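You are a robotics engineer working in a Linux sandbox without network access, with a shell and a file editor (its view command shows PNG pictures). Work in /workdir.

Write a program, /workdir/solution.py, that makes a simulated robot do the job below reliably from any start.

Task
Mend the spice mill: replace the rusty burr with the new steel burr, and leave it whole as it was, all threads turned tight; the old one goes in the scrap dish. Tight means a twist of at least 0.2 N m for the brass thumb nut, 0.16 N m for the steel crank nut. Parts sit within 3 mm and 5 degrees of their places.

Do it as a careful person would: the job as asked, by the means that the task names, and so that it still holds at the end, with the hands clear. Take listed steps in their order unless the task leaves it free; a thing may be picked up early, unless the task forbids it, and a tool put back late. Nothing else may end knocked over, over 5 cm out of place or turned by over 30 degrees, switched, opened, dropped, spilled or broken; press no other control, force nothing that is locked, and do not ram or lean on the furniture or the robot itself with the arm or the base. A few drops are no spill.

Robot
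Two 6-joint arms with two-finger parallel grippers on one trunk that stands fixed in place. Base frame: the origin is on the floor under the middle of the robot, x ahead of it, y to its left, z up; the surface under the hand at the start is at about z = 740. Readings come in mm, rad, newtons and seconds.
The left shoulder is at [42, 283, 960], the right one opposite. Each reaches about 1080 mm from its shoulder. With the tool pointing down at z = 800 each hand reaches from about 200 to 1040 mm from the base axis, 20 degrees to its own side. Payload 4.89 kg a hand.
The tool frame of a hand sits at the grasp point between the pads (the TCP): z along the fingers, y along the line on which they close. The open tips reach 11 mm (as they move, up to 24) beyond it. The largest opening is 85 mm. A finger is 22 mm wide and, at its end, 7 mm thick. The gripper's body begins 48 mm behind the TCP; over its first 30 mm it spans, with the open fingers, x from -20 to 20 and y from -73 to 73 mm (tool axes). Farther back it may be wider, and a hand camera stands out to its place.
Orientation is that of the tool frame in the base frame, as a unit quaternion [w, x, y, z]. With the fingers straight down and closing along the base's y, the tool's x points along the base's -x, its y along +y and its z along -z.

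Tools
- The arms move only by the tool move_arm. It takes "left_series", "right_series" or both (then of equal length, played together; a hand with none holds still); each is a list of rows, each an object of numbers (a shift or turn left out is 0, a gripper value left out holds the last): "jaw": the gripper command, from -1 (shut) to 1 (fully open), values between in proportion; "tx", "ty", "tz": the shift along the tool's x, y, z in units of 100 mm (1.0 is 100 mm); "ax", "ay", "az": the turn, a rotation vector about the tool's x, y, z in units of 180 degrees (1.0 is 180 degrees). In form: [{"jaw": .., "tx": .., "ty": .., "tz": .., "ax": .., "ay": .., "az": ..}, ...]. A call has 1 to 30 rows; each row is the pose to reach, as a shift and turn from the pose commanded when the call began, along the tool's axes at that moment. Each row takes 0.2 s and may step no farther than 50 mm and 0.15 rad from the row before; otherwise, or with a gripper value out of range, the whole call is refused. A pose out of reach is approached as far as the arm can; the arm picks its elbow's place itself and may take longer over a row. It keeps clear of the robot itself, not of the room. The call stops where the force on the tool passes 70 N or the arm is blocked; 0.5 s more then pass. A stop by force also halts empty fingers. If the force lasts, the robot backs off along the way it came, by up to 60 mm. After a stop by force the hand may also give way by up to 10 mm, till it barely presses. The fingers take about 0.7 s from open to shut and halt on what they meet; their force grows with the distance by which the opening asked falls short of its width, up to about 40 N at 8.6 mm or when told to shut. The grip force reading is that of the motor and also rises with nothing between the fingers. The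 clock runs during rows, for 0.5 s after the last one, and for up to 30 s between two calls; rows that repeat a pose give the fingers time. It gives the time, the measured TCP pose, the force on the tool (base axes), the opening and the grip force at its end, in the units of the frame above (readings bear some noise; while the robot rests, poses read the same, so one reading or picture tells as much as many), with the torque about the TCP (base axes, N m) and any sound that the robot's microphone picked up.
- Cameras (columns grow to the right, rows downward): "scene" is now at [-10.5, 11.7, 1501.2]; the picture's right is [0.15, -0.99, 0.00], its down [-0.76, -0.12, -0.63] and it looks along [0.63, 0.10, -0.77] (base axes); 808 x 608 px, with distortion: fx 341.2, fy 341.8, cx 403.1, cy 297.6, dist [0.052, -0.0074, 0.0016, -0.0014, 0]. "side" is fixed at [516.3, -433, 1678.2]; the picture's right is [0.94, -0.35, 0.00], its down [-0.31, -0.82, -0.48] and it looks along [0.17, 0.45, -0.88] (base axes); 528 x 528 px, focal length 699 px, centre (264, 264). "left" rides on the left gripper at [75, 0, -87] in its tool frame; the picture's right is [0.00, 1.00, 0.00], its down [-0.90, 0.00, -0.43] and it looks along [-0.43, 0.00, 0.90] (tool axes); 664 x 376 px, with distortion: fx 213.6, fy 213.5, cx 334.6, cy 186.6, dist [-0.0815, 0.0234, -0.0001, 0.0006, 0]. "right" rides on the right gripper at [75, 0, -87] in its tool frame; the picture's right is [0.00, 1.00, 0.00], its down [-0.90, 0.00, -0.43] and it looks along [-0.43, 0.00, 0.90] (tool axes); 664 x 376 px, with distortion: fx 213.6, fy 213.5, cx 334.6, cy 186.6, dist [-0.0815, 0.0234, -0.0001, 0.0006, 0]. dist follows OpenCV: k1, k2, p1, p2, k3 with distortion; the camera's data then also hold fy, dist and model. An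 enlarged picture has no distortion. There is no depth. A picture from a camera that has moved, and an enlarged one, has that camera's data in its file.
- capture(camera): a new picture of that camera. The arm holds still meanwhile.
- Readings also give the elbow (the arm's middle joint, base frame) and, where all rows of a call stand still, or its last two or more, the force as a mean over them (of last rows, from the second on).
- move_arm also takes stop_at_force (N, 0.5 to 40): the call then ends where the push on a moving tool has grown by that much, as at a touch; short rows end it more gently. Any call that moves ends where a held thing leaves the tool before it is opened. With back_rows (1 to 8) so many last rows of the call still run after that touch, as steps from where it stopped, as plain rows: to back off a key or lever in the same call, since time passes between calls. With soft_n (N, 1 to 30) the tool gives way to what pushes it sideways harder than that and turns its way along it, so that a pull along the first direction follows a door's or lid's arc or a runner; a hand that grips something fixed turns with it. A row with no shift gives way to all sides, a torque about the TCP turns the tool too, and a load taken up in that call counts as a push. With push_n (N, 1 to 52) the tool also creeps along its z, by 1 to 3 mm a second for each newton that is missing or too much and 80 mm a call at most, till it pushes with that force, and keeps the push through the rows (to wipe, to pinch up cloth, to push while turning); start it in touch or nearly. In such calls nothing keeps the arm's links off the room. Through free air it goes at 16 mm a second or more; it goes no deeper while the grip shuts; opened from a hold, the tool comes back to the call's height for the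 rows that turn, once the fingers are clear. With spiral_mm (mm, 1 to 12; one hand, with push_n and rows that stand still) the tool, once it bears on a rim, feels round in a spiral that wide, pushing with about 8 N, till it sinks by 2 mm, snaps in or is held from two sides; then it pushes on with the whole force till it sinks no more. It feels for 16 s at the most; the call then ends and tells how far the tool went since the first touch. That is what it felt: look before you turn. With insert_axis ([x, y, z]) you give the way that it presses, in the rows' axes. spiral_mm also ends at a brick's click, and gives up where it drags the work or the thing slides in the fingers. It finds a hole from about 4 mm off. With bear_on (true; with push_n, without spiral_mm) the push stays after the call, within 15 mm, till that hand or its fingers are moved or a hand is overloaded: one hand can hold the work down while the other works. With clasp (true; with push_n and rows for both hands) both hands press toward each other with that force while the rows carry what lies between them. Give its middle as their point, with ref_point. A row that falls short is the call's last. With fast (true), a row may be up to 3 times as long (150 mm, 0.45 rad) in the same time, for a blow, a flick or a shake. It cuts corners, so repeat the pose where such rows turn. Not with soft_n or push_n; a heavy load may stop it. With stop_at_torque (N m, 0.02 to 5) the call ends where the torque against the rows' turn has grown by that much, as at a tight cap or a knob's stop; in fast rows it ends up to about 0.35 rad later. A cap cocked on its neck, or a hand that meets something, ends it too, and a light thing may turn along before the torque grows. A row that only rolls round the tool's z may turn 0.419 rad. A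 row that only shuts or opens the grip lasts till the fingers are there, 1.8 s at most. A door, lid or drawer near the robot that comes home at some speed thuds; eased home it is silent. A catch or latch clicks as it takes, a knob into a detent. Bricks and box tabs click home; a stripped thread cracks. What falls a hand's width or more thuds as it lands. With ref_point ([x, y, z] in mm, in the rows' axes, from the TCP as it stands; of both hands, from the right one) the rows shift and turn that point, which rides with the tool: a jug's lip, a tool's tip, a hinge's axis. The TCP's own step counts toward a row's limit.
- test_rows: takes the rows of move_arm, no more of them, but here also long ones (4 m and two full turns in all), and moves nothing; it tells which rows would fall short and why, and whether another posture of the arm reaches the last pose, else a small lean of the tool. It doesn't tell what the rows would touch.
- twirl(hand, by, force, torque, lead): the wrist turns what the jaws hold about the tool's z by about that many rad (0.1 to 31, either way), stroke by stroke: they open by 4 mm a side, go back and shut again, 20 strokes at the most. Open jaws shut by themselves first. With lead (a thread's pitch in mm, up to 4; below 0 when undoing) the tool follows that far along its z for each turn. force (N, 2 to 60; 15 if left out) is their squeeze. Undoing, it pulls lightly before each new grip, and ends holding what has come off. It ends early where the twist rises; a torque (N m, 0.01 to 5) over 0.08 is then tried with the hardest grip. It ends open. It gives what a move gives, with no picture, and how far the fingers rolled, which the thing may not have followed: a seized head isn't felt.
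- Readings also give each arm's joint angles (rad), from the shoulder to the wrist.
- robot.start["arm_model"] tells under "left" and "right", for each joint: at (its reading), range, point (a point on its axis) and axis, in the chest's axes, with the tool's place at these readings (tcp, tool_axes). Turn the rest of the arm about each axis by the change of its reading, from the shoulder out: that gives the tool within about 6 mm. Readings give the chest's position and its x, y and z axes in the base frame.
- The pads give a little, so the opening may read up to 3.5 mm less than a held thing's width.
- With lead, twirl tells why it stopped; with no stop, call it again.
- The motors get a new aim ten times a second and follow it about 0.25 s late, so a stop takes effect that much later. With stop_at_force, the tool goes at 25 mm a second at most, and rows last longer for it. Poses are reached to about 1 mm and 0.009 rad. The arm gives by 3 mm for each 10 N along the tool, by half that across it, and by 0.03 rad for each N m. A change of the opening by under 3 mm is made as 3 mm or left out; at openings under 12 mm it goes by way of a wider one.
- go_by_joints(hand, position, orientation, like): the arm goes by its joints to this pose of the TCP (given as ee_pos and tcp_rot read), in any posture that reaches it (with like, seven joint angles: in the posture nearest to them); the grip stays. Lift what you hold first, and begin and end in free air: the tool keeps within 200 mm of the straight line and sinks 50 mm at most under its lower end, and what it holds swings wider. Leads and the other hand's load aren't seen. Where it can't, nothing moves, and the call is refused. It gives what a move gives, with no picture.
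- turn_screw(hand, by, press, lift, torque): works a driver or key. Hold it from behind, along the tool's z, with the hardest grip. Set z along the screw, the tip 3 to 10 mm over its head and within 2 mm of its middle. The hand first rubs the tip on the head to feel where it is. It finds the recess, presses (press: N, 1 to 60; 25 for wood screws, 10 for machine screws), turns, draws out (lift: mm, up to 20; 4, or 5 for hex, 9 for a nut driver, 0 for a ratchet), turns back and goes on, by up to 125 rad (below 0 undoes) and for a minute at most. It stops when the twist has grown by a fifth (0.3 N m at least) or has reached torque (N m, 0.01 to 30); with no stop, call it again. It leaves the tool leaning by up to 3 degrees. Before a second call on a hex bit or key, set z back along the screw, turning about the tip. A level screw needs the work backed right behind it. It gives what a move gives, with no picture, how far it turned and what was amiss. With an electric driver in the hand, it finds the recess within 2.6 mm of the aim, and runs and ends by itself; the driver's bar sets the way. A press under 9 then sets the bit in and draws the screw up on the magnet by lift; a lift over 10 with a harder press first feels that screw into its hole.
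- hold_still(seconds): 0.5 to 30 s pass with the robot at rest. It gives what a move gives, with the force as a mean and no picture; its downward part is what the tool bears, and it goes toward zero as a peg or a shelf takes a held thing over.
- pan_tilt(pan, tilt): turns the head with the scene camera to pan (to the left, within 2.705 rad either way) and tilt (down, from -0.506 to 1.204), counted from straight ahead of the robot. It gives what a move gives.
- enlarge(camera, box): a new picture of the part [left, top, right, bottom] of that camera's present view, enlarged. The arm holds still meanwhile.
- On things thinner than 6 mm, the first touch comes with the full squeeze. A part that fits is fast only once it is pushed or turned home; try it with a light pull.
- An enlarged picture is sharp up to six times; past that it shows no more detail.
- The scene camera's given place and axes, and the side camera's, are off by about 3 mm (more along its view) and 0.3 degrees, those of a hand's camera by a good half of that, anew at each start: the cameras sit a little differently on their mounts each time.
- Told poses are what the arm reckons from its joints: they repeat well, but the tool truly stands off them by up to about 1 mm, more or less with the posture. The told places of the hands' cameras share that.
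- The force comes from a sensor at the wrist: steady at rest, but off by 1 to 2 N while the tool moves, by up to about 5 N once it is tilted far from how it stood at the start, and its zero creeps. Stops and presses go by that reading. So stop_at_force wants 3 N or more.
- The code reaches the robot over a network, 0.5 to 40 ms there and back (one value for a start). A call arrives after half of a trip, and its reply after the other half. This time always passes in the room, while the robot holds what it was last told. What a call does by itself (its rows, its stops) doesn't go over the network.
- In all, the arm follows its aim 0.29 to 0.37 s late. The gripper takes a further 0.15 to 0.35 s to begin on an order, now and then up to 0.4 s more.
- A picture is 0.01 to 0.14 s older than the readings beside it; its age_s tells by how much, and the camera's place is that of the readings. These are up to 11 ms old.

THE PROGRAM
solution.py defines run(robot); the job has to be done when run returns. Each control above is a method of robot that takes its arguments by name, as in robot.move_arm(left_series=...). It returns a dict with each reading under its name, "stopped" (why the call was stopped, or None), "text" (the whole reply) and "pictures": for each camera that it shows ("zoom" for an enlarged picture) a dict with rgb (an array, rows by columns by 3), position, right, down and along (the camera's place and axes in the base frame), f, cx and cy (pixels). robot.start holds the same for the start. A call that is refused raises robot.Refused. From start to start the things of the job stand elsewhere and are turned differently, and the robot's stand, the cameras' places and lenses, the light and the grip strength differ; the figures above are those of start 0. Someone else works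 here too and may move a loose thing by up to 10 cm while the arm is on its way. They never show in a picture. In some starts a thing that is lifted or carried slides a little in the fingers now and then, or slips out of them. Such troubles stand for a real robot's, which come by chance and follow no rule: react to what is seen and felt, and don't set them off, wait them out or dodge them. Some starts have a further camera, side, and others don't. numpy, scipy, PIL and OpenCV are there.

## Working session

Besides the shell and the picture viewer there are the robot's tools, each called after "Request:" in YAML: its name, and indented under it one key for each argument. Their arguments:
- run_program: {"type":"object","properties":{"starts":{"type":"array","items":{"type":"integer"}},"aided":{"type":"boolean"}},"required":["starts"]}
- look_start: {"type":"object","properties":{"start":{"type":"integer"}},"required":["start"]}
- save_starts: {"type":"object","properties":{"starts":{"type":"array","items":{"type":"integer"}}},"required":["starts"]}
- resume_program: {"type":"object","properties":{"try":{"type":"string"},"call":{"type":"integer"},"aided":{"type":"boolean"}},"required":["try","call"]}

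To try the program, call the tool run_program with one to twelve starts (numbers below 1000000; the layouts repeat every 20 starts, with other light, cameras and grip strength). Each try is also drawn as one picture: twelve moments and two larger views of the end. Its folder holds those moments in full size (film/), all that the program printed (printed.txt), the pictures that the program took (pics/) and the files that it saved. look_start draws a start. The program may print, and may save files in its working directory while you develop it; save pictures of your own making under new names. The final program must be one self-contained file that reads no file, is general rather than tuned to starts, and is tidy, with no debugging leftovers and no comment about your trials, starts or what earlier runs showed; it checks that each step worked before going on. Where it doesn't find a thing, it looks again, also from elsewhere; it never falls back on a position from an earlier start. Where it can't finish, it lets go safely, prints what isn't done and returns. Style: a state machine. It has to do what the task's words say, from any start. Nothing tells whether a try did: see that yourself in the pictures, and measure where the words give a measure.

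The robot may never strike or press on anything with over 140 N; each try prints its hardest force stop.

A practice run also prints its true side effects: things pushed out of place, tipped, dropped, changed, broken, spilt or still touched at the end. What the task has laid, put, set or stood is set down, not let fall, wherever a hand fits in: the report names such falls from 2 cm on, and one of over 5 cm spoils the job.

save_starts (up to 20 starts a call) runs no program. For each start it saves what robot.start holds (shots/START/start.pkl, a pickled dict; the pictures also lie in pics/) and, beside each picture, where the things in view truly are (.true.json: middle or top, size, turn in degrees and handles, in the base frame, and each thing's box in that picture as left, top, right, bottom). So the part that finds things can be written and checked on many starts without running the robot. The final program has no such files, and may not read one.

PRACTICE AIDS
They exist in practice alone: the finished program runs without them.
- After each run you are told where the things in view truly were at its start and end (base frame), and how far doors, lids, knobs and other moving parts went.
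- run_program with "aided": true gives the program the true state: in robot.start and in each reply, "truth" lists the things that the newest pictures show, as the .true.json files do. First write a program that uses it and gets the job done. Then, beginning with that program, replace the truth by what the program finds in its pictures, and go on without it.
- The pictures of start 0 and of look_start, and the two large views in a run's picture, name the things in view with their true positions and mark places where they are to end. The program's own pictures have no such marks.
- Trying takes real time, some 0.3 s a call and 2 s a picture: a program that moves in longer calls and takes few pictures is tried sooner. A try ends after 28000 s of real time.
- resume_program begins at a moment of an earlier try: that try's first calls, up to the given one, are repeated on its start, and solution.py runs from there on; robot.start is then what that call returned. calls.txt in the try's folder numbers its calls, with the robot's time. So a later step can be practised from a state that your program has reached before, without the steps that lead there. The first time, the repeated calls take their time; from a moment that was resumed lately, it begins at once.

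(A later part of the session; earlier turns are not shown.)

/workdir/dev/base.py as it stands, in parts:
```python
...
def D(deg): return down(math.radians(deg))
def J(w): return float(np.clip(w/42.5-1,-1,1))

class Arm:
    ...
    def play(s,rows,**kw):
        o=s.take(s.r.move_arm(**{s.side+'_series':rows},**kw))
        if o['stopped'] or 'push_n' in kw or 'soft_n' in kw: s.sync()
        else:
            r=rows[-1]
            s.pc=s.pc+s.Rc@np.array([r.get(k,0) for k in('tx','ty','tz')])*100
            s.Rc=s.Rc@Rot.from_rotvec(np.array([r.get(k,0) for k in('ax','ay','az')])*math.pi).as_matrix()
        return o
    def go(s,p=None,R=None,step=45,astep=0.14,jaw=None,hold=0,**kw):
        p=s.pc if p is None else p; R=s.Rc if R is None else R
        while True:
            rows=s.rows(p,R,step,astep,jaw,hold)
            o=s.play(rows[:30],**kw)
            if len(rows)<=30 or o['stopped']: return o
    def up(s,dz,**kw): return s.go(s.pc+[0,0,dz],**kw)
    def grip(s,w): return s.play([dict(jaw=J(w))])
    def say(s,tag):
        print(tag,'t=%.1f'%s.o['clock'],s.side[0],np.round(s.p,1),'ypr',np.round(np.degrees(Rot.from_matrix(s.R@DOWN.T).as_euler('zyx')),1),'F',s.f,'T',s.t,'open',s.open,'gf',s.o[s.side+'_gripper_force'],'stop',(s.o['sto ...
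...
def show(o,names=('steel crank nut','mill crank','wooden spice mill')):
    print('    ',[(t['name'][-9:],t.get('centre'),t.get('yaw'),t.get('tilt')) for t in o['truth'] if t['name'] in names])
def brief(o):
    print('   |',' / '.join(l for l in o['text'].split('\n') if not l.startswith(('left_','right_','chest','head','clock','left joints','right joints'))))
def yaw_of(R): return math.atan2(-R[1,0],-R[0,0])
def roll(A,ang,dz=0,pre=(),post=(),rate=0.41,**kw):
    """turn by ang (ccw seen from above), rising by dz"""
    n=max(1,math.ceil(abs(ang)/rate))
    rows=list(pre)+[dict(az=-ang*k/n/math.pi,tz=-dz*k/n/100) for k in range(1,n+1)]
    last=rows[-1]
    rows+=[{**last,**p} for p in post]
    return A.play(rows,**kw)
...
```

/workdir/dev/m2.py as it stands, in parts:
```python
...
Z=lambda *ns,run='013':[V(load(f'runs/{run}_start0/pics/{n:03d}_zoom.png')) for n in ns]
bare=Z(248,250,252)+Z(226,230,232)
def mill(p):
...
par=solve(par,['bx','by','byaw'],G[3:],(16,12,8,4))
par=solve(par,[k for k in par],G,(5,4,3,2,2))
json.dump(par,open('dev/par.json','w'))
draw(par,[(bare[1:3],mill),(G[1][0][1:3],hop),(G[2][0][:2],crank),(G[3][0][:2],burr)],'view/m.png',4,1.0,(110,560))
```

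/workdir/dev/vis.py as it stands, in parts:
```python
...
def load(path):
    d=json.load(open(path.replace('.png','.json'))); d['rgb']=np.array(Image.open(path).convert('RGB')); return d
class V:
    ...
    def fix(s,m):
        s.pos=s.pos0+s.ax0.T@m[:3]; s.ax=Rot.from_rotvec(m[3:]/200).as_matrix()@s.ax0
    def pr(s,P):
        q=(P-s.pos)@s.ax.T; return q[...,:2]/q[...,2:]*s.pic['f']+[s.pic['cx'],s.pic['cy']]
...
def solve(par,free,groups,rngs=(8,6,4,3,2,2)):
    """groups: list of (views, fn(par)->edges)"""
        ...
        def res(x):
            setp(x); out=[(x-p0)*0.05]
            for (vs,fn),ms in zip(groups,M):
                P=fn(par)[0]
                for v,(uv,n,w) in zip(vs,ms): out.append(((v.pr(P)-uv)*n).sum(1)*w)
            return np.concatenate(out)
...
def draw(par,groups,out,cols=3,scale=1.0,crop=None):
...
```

View /workdir/view/m.png

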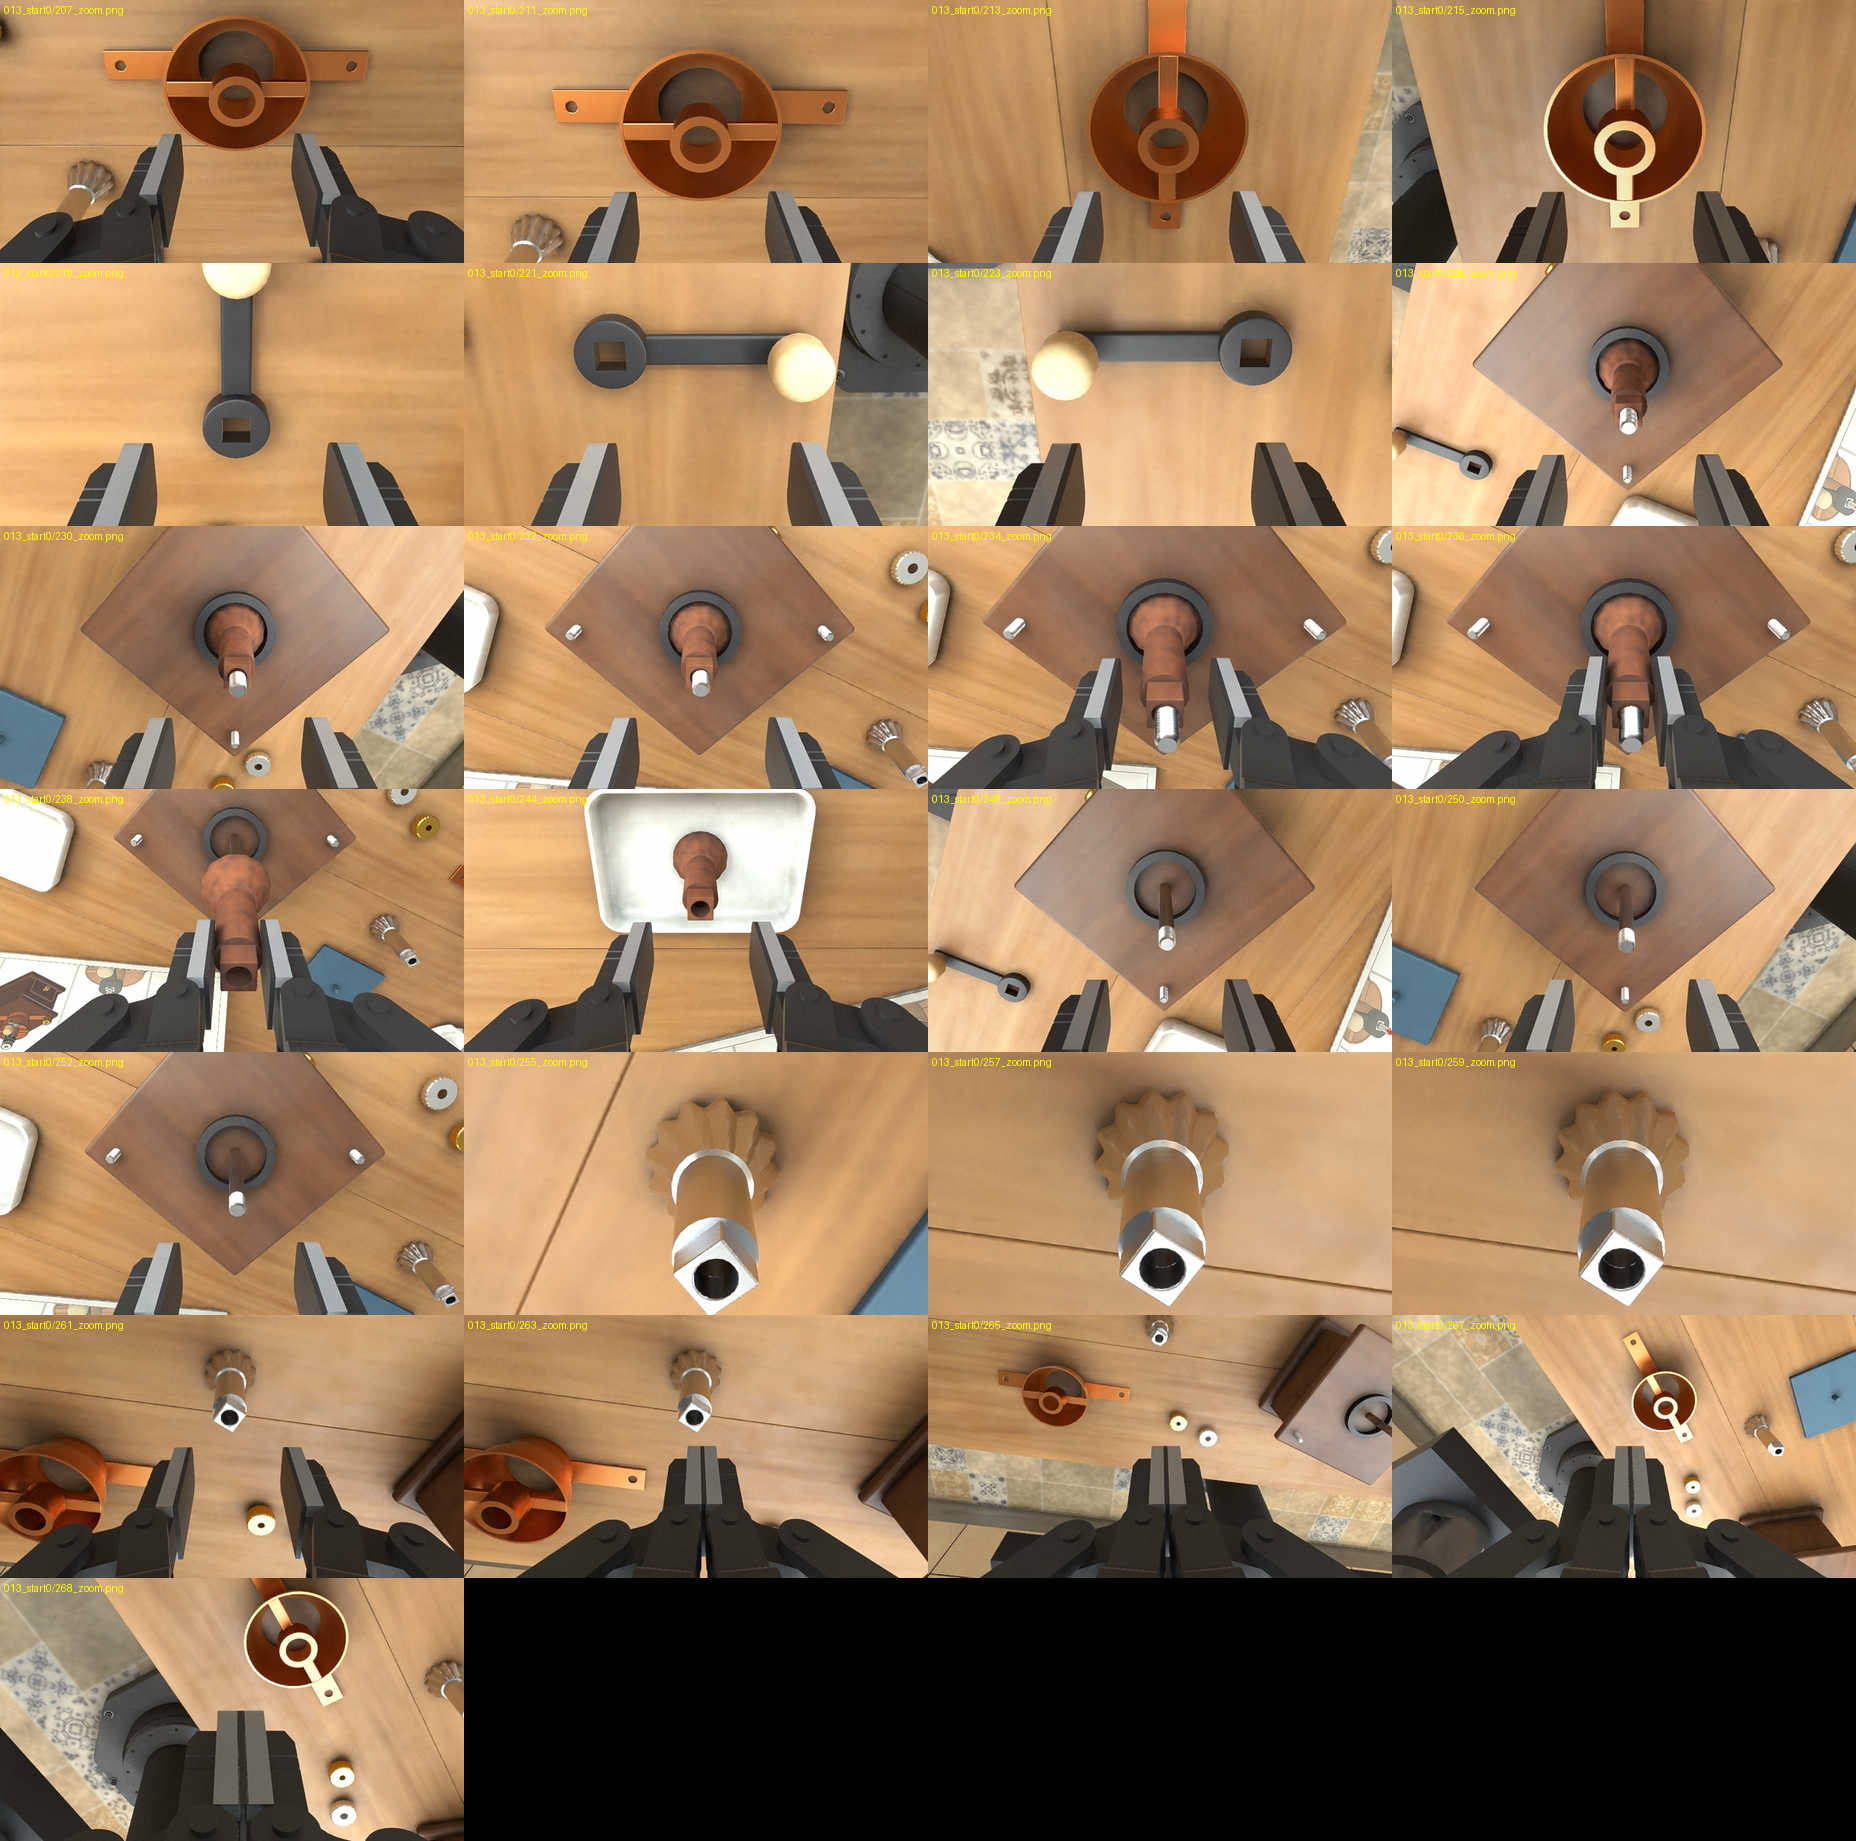

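```bash
cd /workdir; rm view/m.png; sed -i 's/Z(226,230,232)/Z(228,230,232)/' dev/m2.py; ls runs/013_start0/pics/*zoom.png | sed 's/.*\///' | tr '\n' ' '; python3 dev/m2.py
```

```text
201_zoom.png 207_zoom.png 211_zoom.png 213_zoom.png 215_zoom.png 219_zoom.png 221_zoom.png 223_zoom.png 228_zoom.png 230_zoom.png 232_zoom.png 234_zoom.png 236_zoom.png 238_zoom.png 244_zoom.png 248_zoom.png 250_zoom.png 252_zoom.png 255_zoom.png 257_zoom.png 259_zoom.png 261_zoom.png 263_zoom.png 265_zoom.png 267_zoom.png 268_zoom.png {'x': 526.5, 'y': 78.64, 'yaw': 25.89, 'hx': 468.79, 'hy': 450.26, 'hyaw': -0.12, 'cx': 440.39, 'cy': -120.46, 'cyaw': 0.13, 'Zr': 785.26, 'caz': 743.5, 'Zbr': 779.8, 'zr': 849.0, 'zst': 857.79, 'm0': -1.05, 'm1': 0.35, 'm2': -0.27} med 0.46
{'bx': 571.99, 'by': 326.17, 'byaw': -26.23} med 0.66
{'x': 526.46, 'y': 78.68, 'yaw': 28.9, 'h': 75.22, 'zt': 843.81, 'ro': 26.6, 'ri': 20.9, 'zr': 854.11, 'rs': 3.3, 'zs': 938.14, 'rt': 2.06, 'zst': 861.76, 'd': 82.85, 'm0': -6.03, 'm1': 3.84, 'm2': -3.98, 'm3': -0.9, 'm4': -5.48, 'm5': 9.49, 'hx': 468.84, 'hy': 450.0, 'hyaw': 2.87, 'Ro': 42.99, 'Ri': 41.06, 'Zr': 791.21, 'To': 15.05, 'Ti': 10.11, 'Zt': 808.59, 'Hr': 3.81, 'Zb': 747.38, 'w': 10.96, 'l': 93.01, 'bw': 4.96, 'Zbr': 786.97, 'cx': 441.96, 'cy': -118.52, 'cyaw': 2.87, 'cr': 15.68, 'cz': 756.29, 'cs': 6.6, 'cw': 6.89, 'caz': 749.08, 'bx': 571.79, 'by': 326.54, 'byaw': -23.27, 'bh': 4.57, 'bz': 822.82, 'bs': 6.35, 'br': 9.52, 'bz2': 812.54, 'br2': 10.83, 'bz3': 766.45} med 0.26
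```

View /workdir/view/m.png

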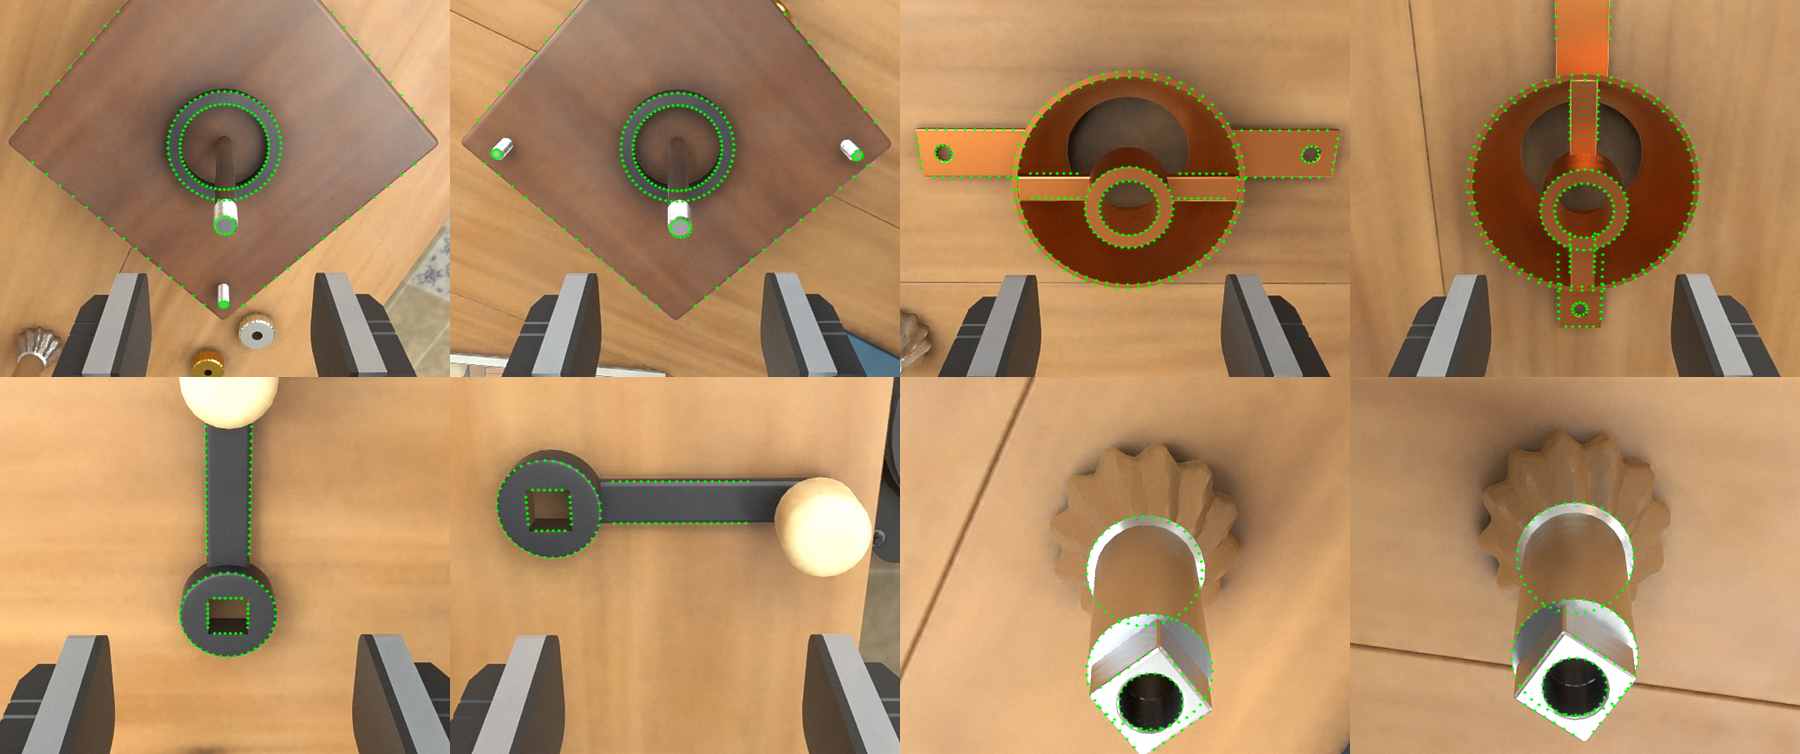

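```bash
cd /workdir; sed -i "s/out=\[(x-p0)\*0.05\]/out=[(x-p0)*0.05,np.repeat([par.get('m%d'%i,0)*(0.03 if i<3 else 0.08) for i in range(6)],200)]/" dev/vis.py; cat >> dev/m2.py <<'E'
E
python3 - <<'E'
import re
s=open('dev/m2.py').read()
s=s.replace("par=solve(par,[k for k in par],G,(5,4,3,2,2))","par=solve(par,[k for k in par if k not in('zs','bz','Zt','m5')],G,(5,4,3,2,2))")
s=s[:s.index('draw(par')]
open('dev/m2.py','w').write(s)
E
python3 dev/m2.py; cat > dev/m3.py <<'E'
import sys; sys.path.insert(0,'dev')
from vis import *
par=json.load(open('dev/par.json')); m=np.array([par['m%d'%i] for i in range(6)])
def grid(path,c,out,zs,half=60,sc=5):
    # side elevation: resample the picture on the vertical plane through c that faces the camera
    v=V(load(path)); v.fix(m if 'zoom' in path and v.pos[2]<1300 else m*0)
    d=np.array(c)-v.pos[:2]; d/=np.linalg.norm(d); t=np.array([d[1],-d[0]])
    a=np.arange(-half,half,1/sc); z=np.arange(zs[1],zs[0],-1/sc)
    A,Zz=np.meshgrid(a,z); P=np.stack([c[0]+A*t[0],c[1]+A*t[1],Zz],-1); uv=v.pr(P).astype(np.float32)
    im=cv2.remap(v.pic['rgb'],uv[...,0],uv[...,1],cv2.INTER_CUBIC)
    for zz in range(zs[0],zs[1],10):
        y=int((zs[1]-zz)*sc); cv2.line(im,(0,y),(40,y),(0,255,0)); cv2.putText(im,str(zz-740),(0,y-2),0,0.4,(0,255,0))
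    for aa in range(-half,half,10):
        x=int((aa+half)*sc); cv2.line(im,(x,0),(x,15),(0,255,0)); cv2.putText(im,str(aa),(x+2,25),0,0.4,(0,255,0))
    return im
a=grid('runs/002_start0/pics/016_zoom.png',(571.6,326.3),0,(730,830),30)
b=grid('runs/002_start0/pics/012_zoom.png',(527,77),0,(840,940),60)
c=grid('runs/002_start0/pics/012_zoom.png',(527-78*.899,77-78*.438),0,(860,960),30)
Image.fromarray(np.hstack([a,b,c])).save('view/m.png')
E
python3 dev/m3.py
```

```text
{'x': 526.5, 'y': 78.64, 'yaw': 25.88, 'hx': 468.79, 'hy': 450.26, 'hyaw': -0.12, 'cx': 440.4, 'cy': -120.46, 'cyaw': 0.13, 'Zr': 785.26, 'caz': 743.49, 'Zbr': 779.8, 'zr': 848.98, 'zst': 857.79, 'm0': -1.05, 'm1': 0.35, 'm2': -0.27} med 0.31
{'bx': 572.0, 'by': 326.16, 'byaw': -26.26} med 0.03
{'x': 526.52, 'y': 78.65, 'yaw': 25.9, 'h': 75.13, 'zt': 838.82, 'ro': 26.59, 'ri': 20.89, 'zr': 848.9, 'rs': 3.2, 'rt': 2.06, 'zst': 856.75, 'd': 82.72, 'm0': -2.1, 'm1': 0.77, 'm2': 0.69, 'm3': -0.39, 'm4': -0.9, 'hx': 468.82, 'hy': 450.09, 'hyaw': -0.14, 'Ro': 43.04, 'Ri': 41.11, 'Zr': 785.7, 'To': 15.08, 'Ti': 10.14, 'Hr': 3.82, 'Zb': 742.12, 'w': 10.94, 'l': 92.87, 'bw': 4.97, 'Zbr': 781.45, 'cx': 442.21, 'cy': -120.6, 'cyaw': -0.16, 'cr': 15.73, 'cz': 750.74, 'cs': 6.62, 'cw': 6.91, 'caz': 743.53, 'bx': 571.87, 'by': 326.42, 'byaw': -26.23, 'bh': 4.59, 'bs': 6.37, 'br': 9.54, 'bz2': 806.74, 'br2': 11.21, 'bz3': 762.22} med 0.14
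```

View /workdir/view/m.png

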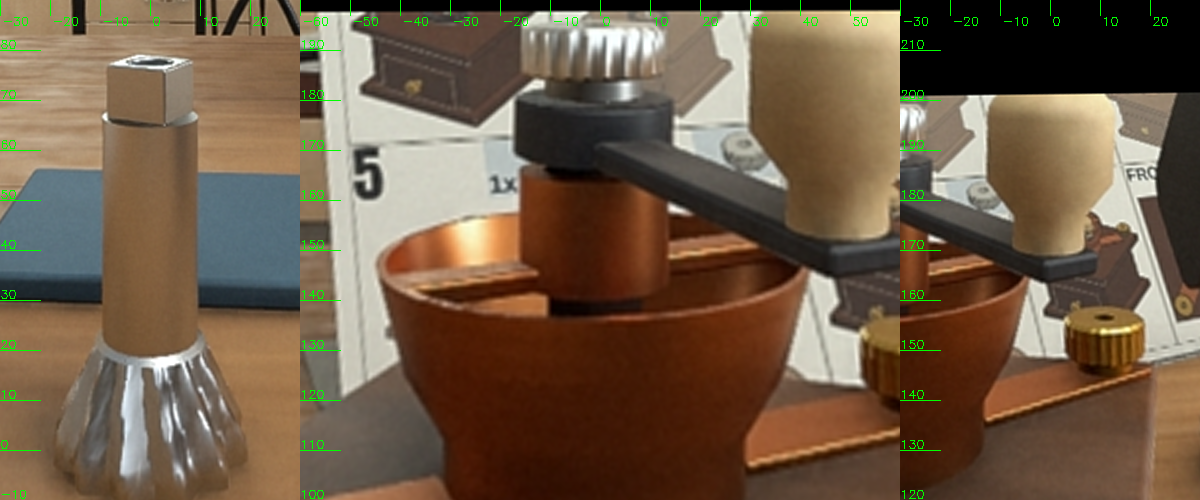

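```bash
cd /workdir
grep -n enlarge runs/013_start0/calls.txt | tail -14 | tr '\n' ';'; cat dev/base.py > solution.py; cat >> solution.py <<'E'
def insert(L,zend,tag):
    for i in range(4):
        L.go([*L.pc[:2],zend-3],step=5,stop_at_force=4); L.say(tag+' down')
        if L.p[2]<zend+1.5: break
        L.play([dict()]*3,push_n=6,spiral_mm=3); L.say('spiral'); brief(L.o)
        if L.p[2]<zend+1.5: break
def run(robot):
    L=Arm(robot,'left'); Rr=Arm(robot,'right')
    z=lambda: robot.enlarge(camera='left',box=[184,120,484,290])
    N=('wooden spice mill','copper hopper','steel burr','mill crank')
    try: L.play([dict(tz=-0.1,tx=0.1,az=0.1)]); print('roll+shift ok')
    except robot.Refused as e: print(e)
    L.go([571.9,326.4,1000],D(-26.2),jaw=36); L.go([571.9,326.4,860]); L.go([571.9,326.4,814],hold=1); L.say('at'); L.grip(0); zb=L.p[2]
    L.up(205); L.go([526.5,78.65,1019],D(25.9)); L.say('over'); z()
    insert(L,zb+102,'burr'); L.grip(36); L.up(80); show(z(),N)
    L.go([468.8,450.1,1000],D(-0.14),jaw=44); L.go([468.8,450.1,813],hold=1); L.grip(0); zb=L.p[2]; L.say('hop')
    L.up(205); L.go([526.5,78.65,1018],D(25.9)); L.say('over'); z()
    insert(L,zb+102,'hopper'); L.grip(44); L.up(80); show(z(),N)
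    L.go([442.2,-120.6,1000],D(-0.16),jaw=46); L.go([442.2,-120.6,765.5],hold=1); L.grip(0); zb=L.p[2]; L.say('crank')
    L.up(205); L.go([526.5,78.65,970],D(25.9)); L.say('over'); z()
    insert(L,zb+168.6,'crank'); L.grip(44); L.up(60); show(z(),N)
    N=('wooden spice mill','steel crank nut','mill crank')
    L.go([422,230.6,1000],D(0),jaw=42); L.go([422,230.6,766],hold=1); z(); L.grip(0); zb=L.p[2]; L.say('nut')
    L.up(205); L.go([526.5,78.65,970],D(120)); L.say('over'); z()
    insert(L,zb+187.5,'nut')
    roll(L,-4.9,push_n=3,stop_at_torque=0.1); L.say('first')
    for i in range(12):
        roll(L,4.9,pre=[dict(jaw=J(37))])
        roll(L,-4.9,dz=-0.78,pre=[dict(jaw=J(24))],stop_at_torque=0.08); L.say('turn')
        if L.o['stopped']: break
    show(z(),N)
    L.grip(37); roll(L,1.5-yaw_of(L.R)); L.grip(0); L.say('regrip')
    for i in range(16):
        roll(L,-0.07,post=[{},{}]); L.say('t')
        if i%2: show(z(),N)
E
```

```text
207:207 571.2 s enlarge;209:209 576.9 s enlarge;215:215 585.9 s enlarge;218:218 589.8 s enlarge;220:220 595.0 s enlarge;222:222 598.1 s enlarge;225:225 602.9 s enlarge;227:227 606.6 s enlarge;229:229 607.5 s enlarge;231:231 608.9 s enlarge;233:233 610.4 s enlarge;235:235 612.0 s enlarge;237:237 614.1 s enlarge;238:238 614.1 s enlarge;
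```

```bash
cd /workdir; ls; echo ------; cat solution.py
```

```text
dev
pics
runs
shots
solution.py
start0
view
------
import numpy as np, cv2, math
from scipy.spatial.transform import Rotation as Rot
np.set_printoptions(suppress=True,linewidth=200)
def quat_R(q):
    return Rot.from_quat([q[1], q[2], q[3], q[0]]).as_matrix()
def R_quat(R):
    x,y,z,w = Rot.from_matrix(R).as_quat()
    return [float(w),float(x),float(y),float(z)]
def Rz(a): return Rot.from_rotvec([0,0,a]).as_matrix()
DOWN = np.array([[-1.,0,0],[0,1,0],[0,0,-1]])
def down(yaw): return Rz(yaw)@DOWN
def D(deg): return down(math.radians(deg))
def J(w): return float(np.clip(w/42.5-1,-1,1))

class Arm:
    def __init__(s, robot, side):
        s.r=robot; s.side=side; s.take(robot.start); s.sync()
    def sync(s): s.pc=s.p.copy(); s.Rc=s.R.copy()
    def take(s, o):
        s.o=o
        s.p=np.array(o[s.side+'_ee_pos'],float); s.R=quat_R(o[s.side+'_tcp_rot'])
        s.f=np.array(o[s.side+'_contact_force']); s.t=np.array(o[s.side+'_ft_torque']); s.open=o[s.side+'_opening']
        s.q=o[s.side+'_joint angles']
        return o
    def rows(s,p,R,step=45,astep=0.14,jaw=None,hold=0):
        d=s.Rc.T@(np.array(p,float)-s.pc); rv=Rot.from_matrix(s.Rc.T@R).as_rotvec()
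        n=max(1,math.ceil(np.linalg.norm(d)/step),math.ceil(np.linalg.norm(rv)/astep))
        out=[]
        for k in list(range(1,n+1))+[n]*hold:
            a=d*k/n/100; b=rv*k/n/math.pi
            row=dict(tx=float(a[0]),ty=float(a[1]),tz=float(a[2]),ax=float(b[0]),ay=float(b[1]),az=float(b[2]))
            if jaw is not None: row['jaw']=J(jaw)
            out.append(row)
        return out
    def play(s,rows,**kw):
        o=s.take(s.r.move_arm(**{s.side+'_series':rows},**kw))
        if o['stopped'] or 'push_n' in kw or 'soft_n' in kw: s.sync()
        else:
            r=rows[-1]
            s.pc=s.pc+s.Rc@np.array([r.get(k,0) for k in('tx','ty','tz')])*100
            s.Rc=s.Rc@Rot.from_rotvec(np.array([r.get(k,0) for k in('ax','ay','az')])*math.pi).as_matrix()
        return o
    def go(s,p=None,R=None,step=45,astep=0.14,jaw=None,hold=0,**kw):
        p=s.pc if p is None else p; R=s.Rc if R is None else R
        while True:
            rows=s.rows(p,R,step,astep,jaw,hold)
            o=s.play(rows[:30],**kw)
            if len(rows)<=30 or o['stopped']: return o
    def up(s,dz,**kw): return s.go(s.pc+[0,0,dz],**kw)
    def grip(s,w): return s.play([dict(jaw=J(w))])
    def say(s,tag):
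        print(tag,'t=%.1f'%s.o['clock'],s.side[0],np.round(s.p,1),'ypr',np.round(np.degrees(Rot.from_matrix(s.R@DOWN.T).as_euler('zyx')),1),'F',s.f,'T',s.t,'open',s.open,'gf',s.o[s.side+'_gripper_force'],'stop',(s.o['stopped'] or '')[:90])
def truth(o,name):
    return [t for t in o['truth'] if t['name']==name]
def show(o,names=('steel crank nut','mill crank','wooden spice mill')):
    print('    ',[(t['name'][-9:],t.get('centre'),t.get('yaw'),t.get('tilt')) for t in o['truth'] if t['name'] in names])
def brief(o):
    print('   |',' / '.join(l for l in o['text'].split('\n') if not l.startswith(('left_','right_','chest','head','clock','left joints','right joints'))))
def yaw_of(R): return math.atan2(-R[1,0],-R[0,0])
def roll(A,ang,dz=0,pre=(),post=(),rate=0.41,**kw):
    """turn by ang (ccw seen from above), rising by dz"""
    n=max(1,math.ceil(abs(ang)/rate))
    rows=list(pre)+[dict(az=-ang*k/n/math.pi,tz=-dz*k/n/100) for k in range(1,n+1)]
    last=rows[-1]
    rows+=[{**last,**p} for p in post]
    return A.play(rows,**kw)
def unscrew(L,span,w):
    for i in range(16):
        roll(L,span,dz=span/6.283,pre=[dict(jaw=-1)])
        z0=L.p[2]
        if i>=5:
            L.up(2)
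            if L.p[2]-z0>1.2:
                L.up(3,step=1,stop_at_force=4)
                if not L.o['stopped']: L.say('off %d'%i); return True
            L.go([*L.pc[:2],z0])
        roll(L,-span,pre=[dict(jaw=J(w+9))])
def setdown(L,z,w):
    L.go([*L.pc[:2],z+8]); L.up(-20,step=3,stop_at_force=4); L.say('set'); L.grip(w); L.up(50)
def orbit(L,c,h,yaws,box=[234,130,434,243]):
    for y in yaws:
        L.go([c[0],c[1],h],D(y)); L.r.enlarge(camera='left',box=box)
def insert(L,zend,tag):
    for i in range(4):
        L.go([*L.pc[:2],zend-3],step=5,stop_at_force=4); L.say(tag+' down')
        if L.p[2]<zend+1.5: break
        L.play([dict()]*3,push_n=6,spiral_mm=3); L.say('spiral'); brief(L.o)
        if L.p[2]<zend+1.5: break
def run(robot):
    L=Arm(robot,'left'); Rr=Arm(robot,'right')
    z=lambda: robot.enlarge(camera='left',box=[184,120,484,290])
    N=('wooden spice mill','copper hopper','steel burr','mill crank')
    try: L.play([dict(tz=-0.1,tx=0.1,az=0.1)]); print('roll+shift ok')
    except robot.Refused as e: print(e)
    L.go([571.9,326.4,1000],D(-26.2),jaw=36); L.go([571.9,326.4,860]); L.go([571.9,326.4,814],hold=1); L.say('at'); L.grip(0); zb=L.p[2]
    L.up(205); L.go([526.5,78.65,1019],D(25.9)); L.say('over'); z()
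    insert(L,zb+102,'burr'); L.grip(36); L.up(80); show(z(),N)
    L.go([468.8,450.1,1000],D(-0.14),jaw=44); L.go([468.8,450.1,813],hold=1); L.grip(0); zb=L.p[2]; L.say('hop')
    L.up(205); L.go([526.5,78.65,1018],D(25.9)); L.say('over'); z()
    insert(L,zb+102,'hopper'); L.grip(44); L.up(80); show(z(),N)
    L.go([442.2,-120.6,1000],D(-0.16),jaw=46); L.go([442.2,-120.6,765.5],hold=1); L.grip(0); zb=L.p[2]; L.say('crank')
    L.up(205); L.go([526.5,78.65,970],D(25.9)); L.say('over'); z()
    insert(L,zb+168.6,'crank'); L.grip(44); L.up(60); show(z(),N)
    N=('wooden spice mill','steel crank nut','mill crank')
    L.go([422,230.6,1000],D(0),jaw=42); L.go([422,230.6,766],hold=1); z(); L.grip(0); zb=L.p[2]; L.say('nut')
    L.up(205); L.go([526.5,78.65,970],D(120)); L.say('over'); z()
    insert(L,zb+187.5,'nut')
    roll(L,-4.9,push_n=3,stop_at_torque=0.1); L.say('first')
    for i in range(12):
        roll(L,4.9,pre=[dict(jaw=J(37))])
        roll(L,-4.9,dz=-0.78,pre=[dict(jaw=J(24))],stop_at_torque=0.08); L.say('turn')
        if L.o['stopped']: break
    show(z(),N)
    L.grip(37); roll(L,1.5-yaw_of(L.R)); L.grip(0); L.say('regrip')
    for i in range(16):
        roll(L,-0.07,post=[{},{}]); L.say('t')
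        if i%2: show(z(),N)
```

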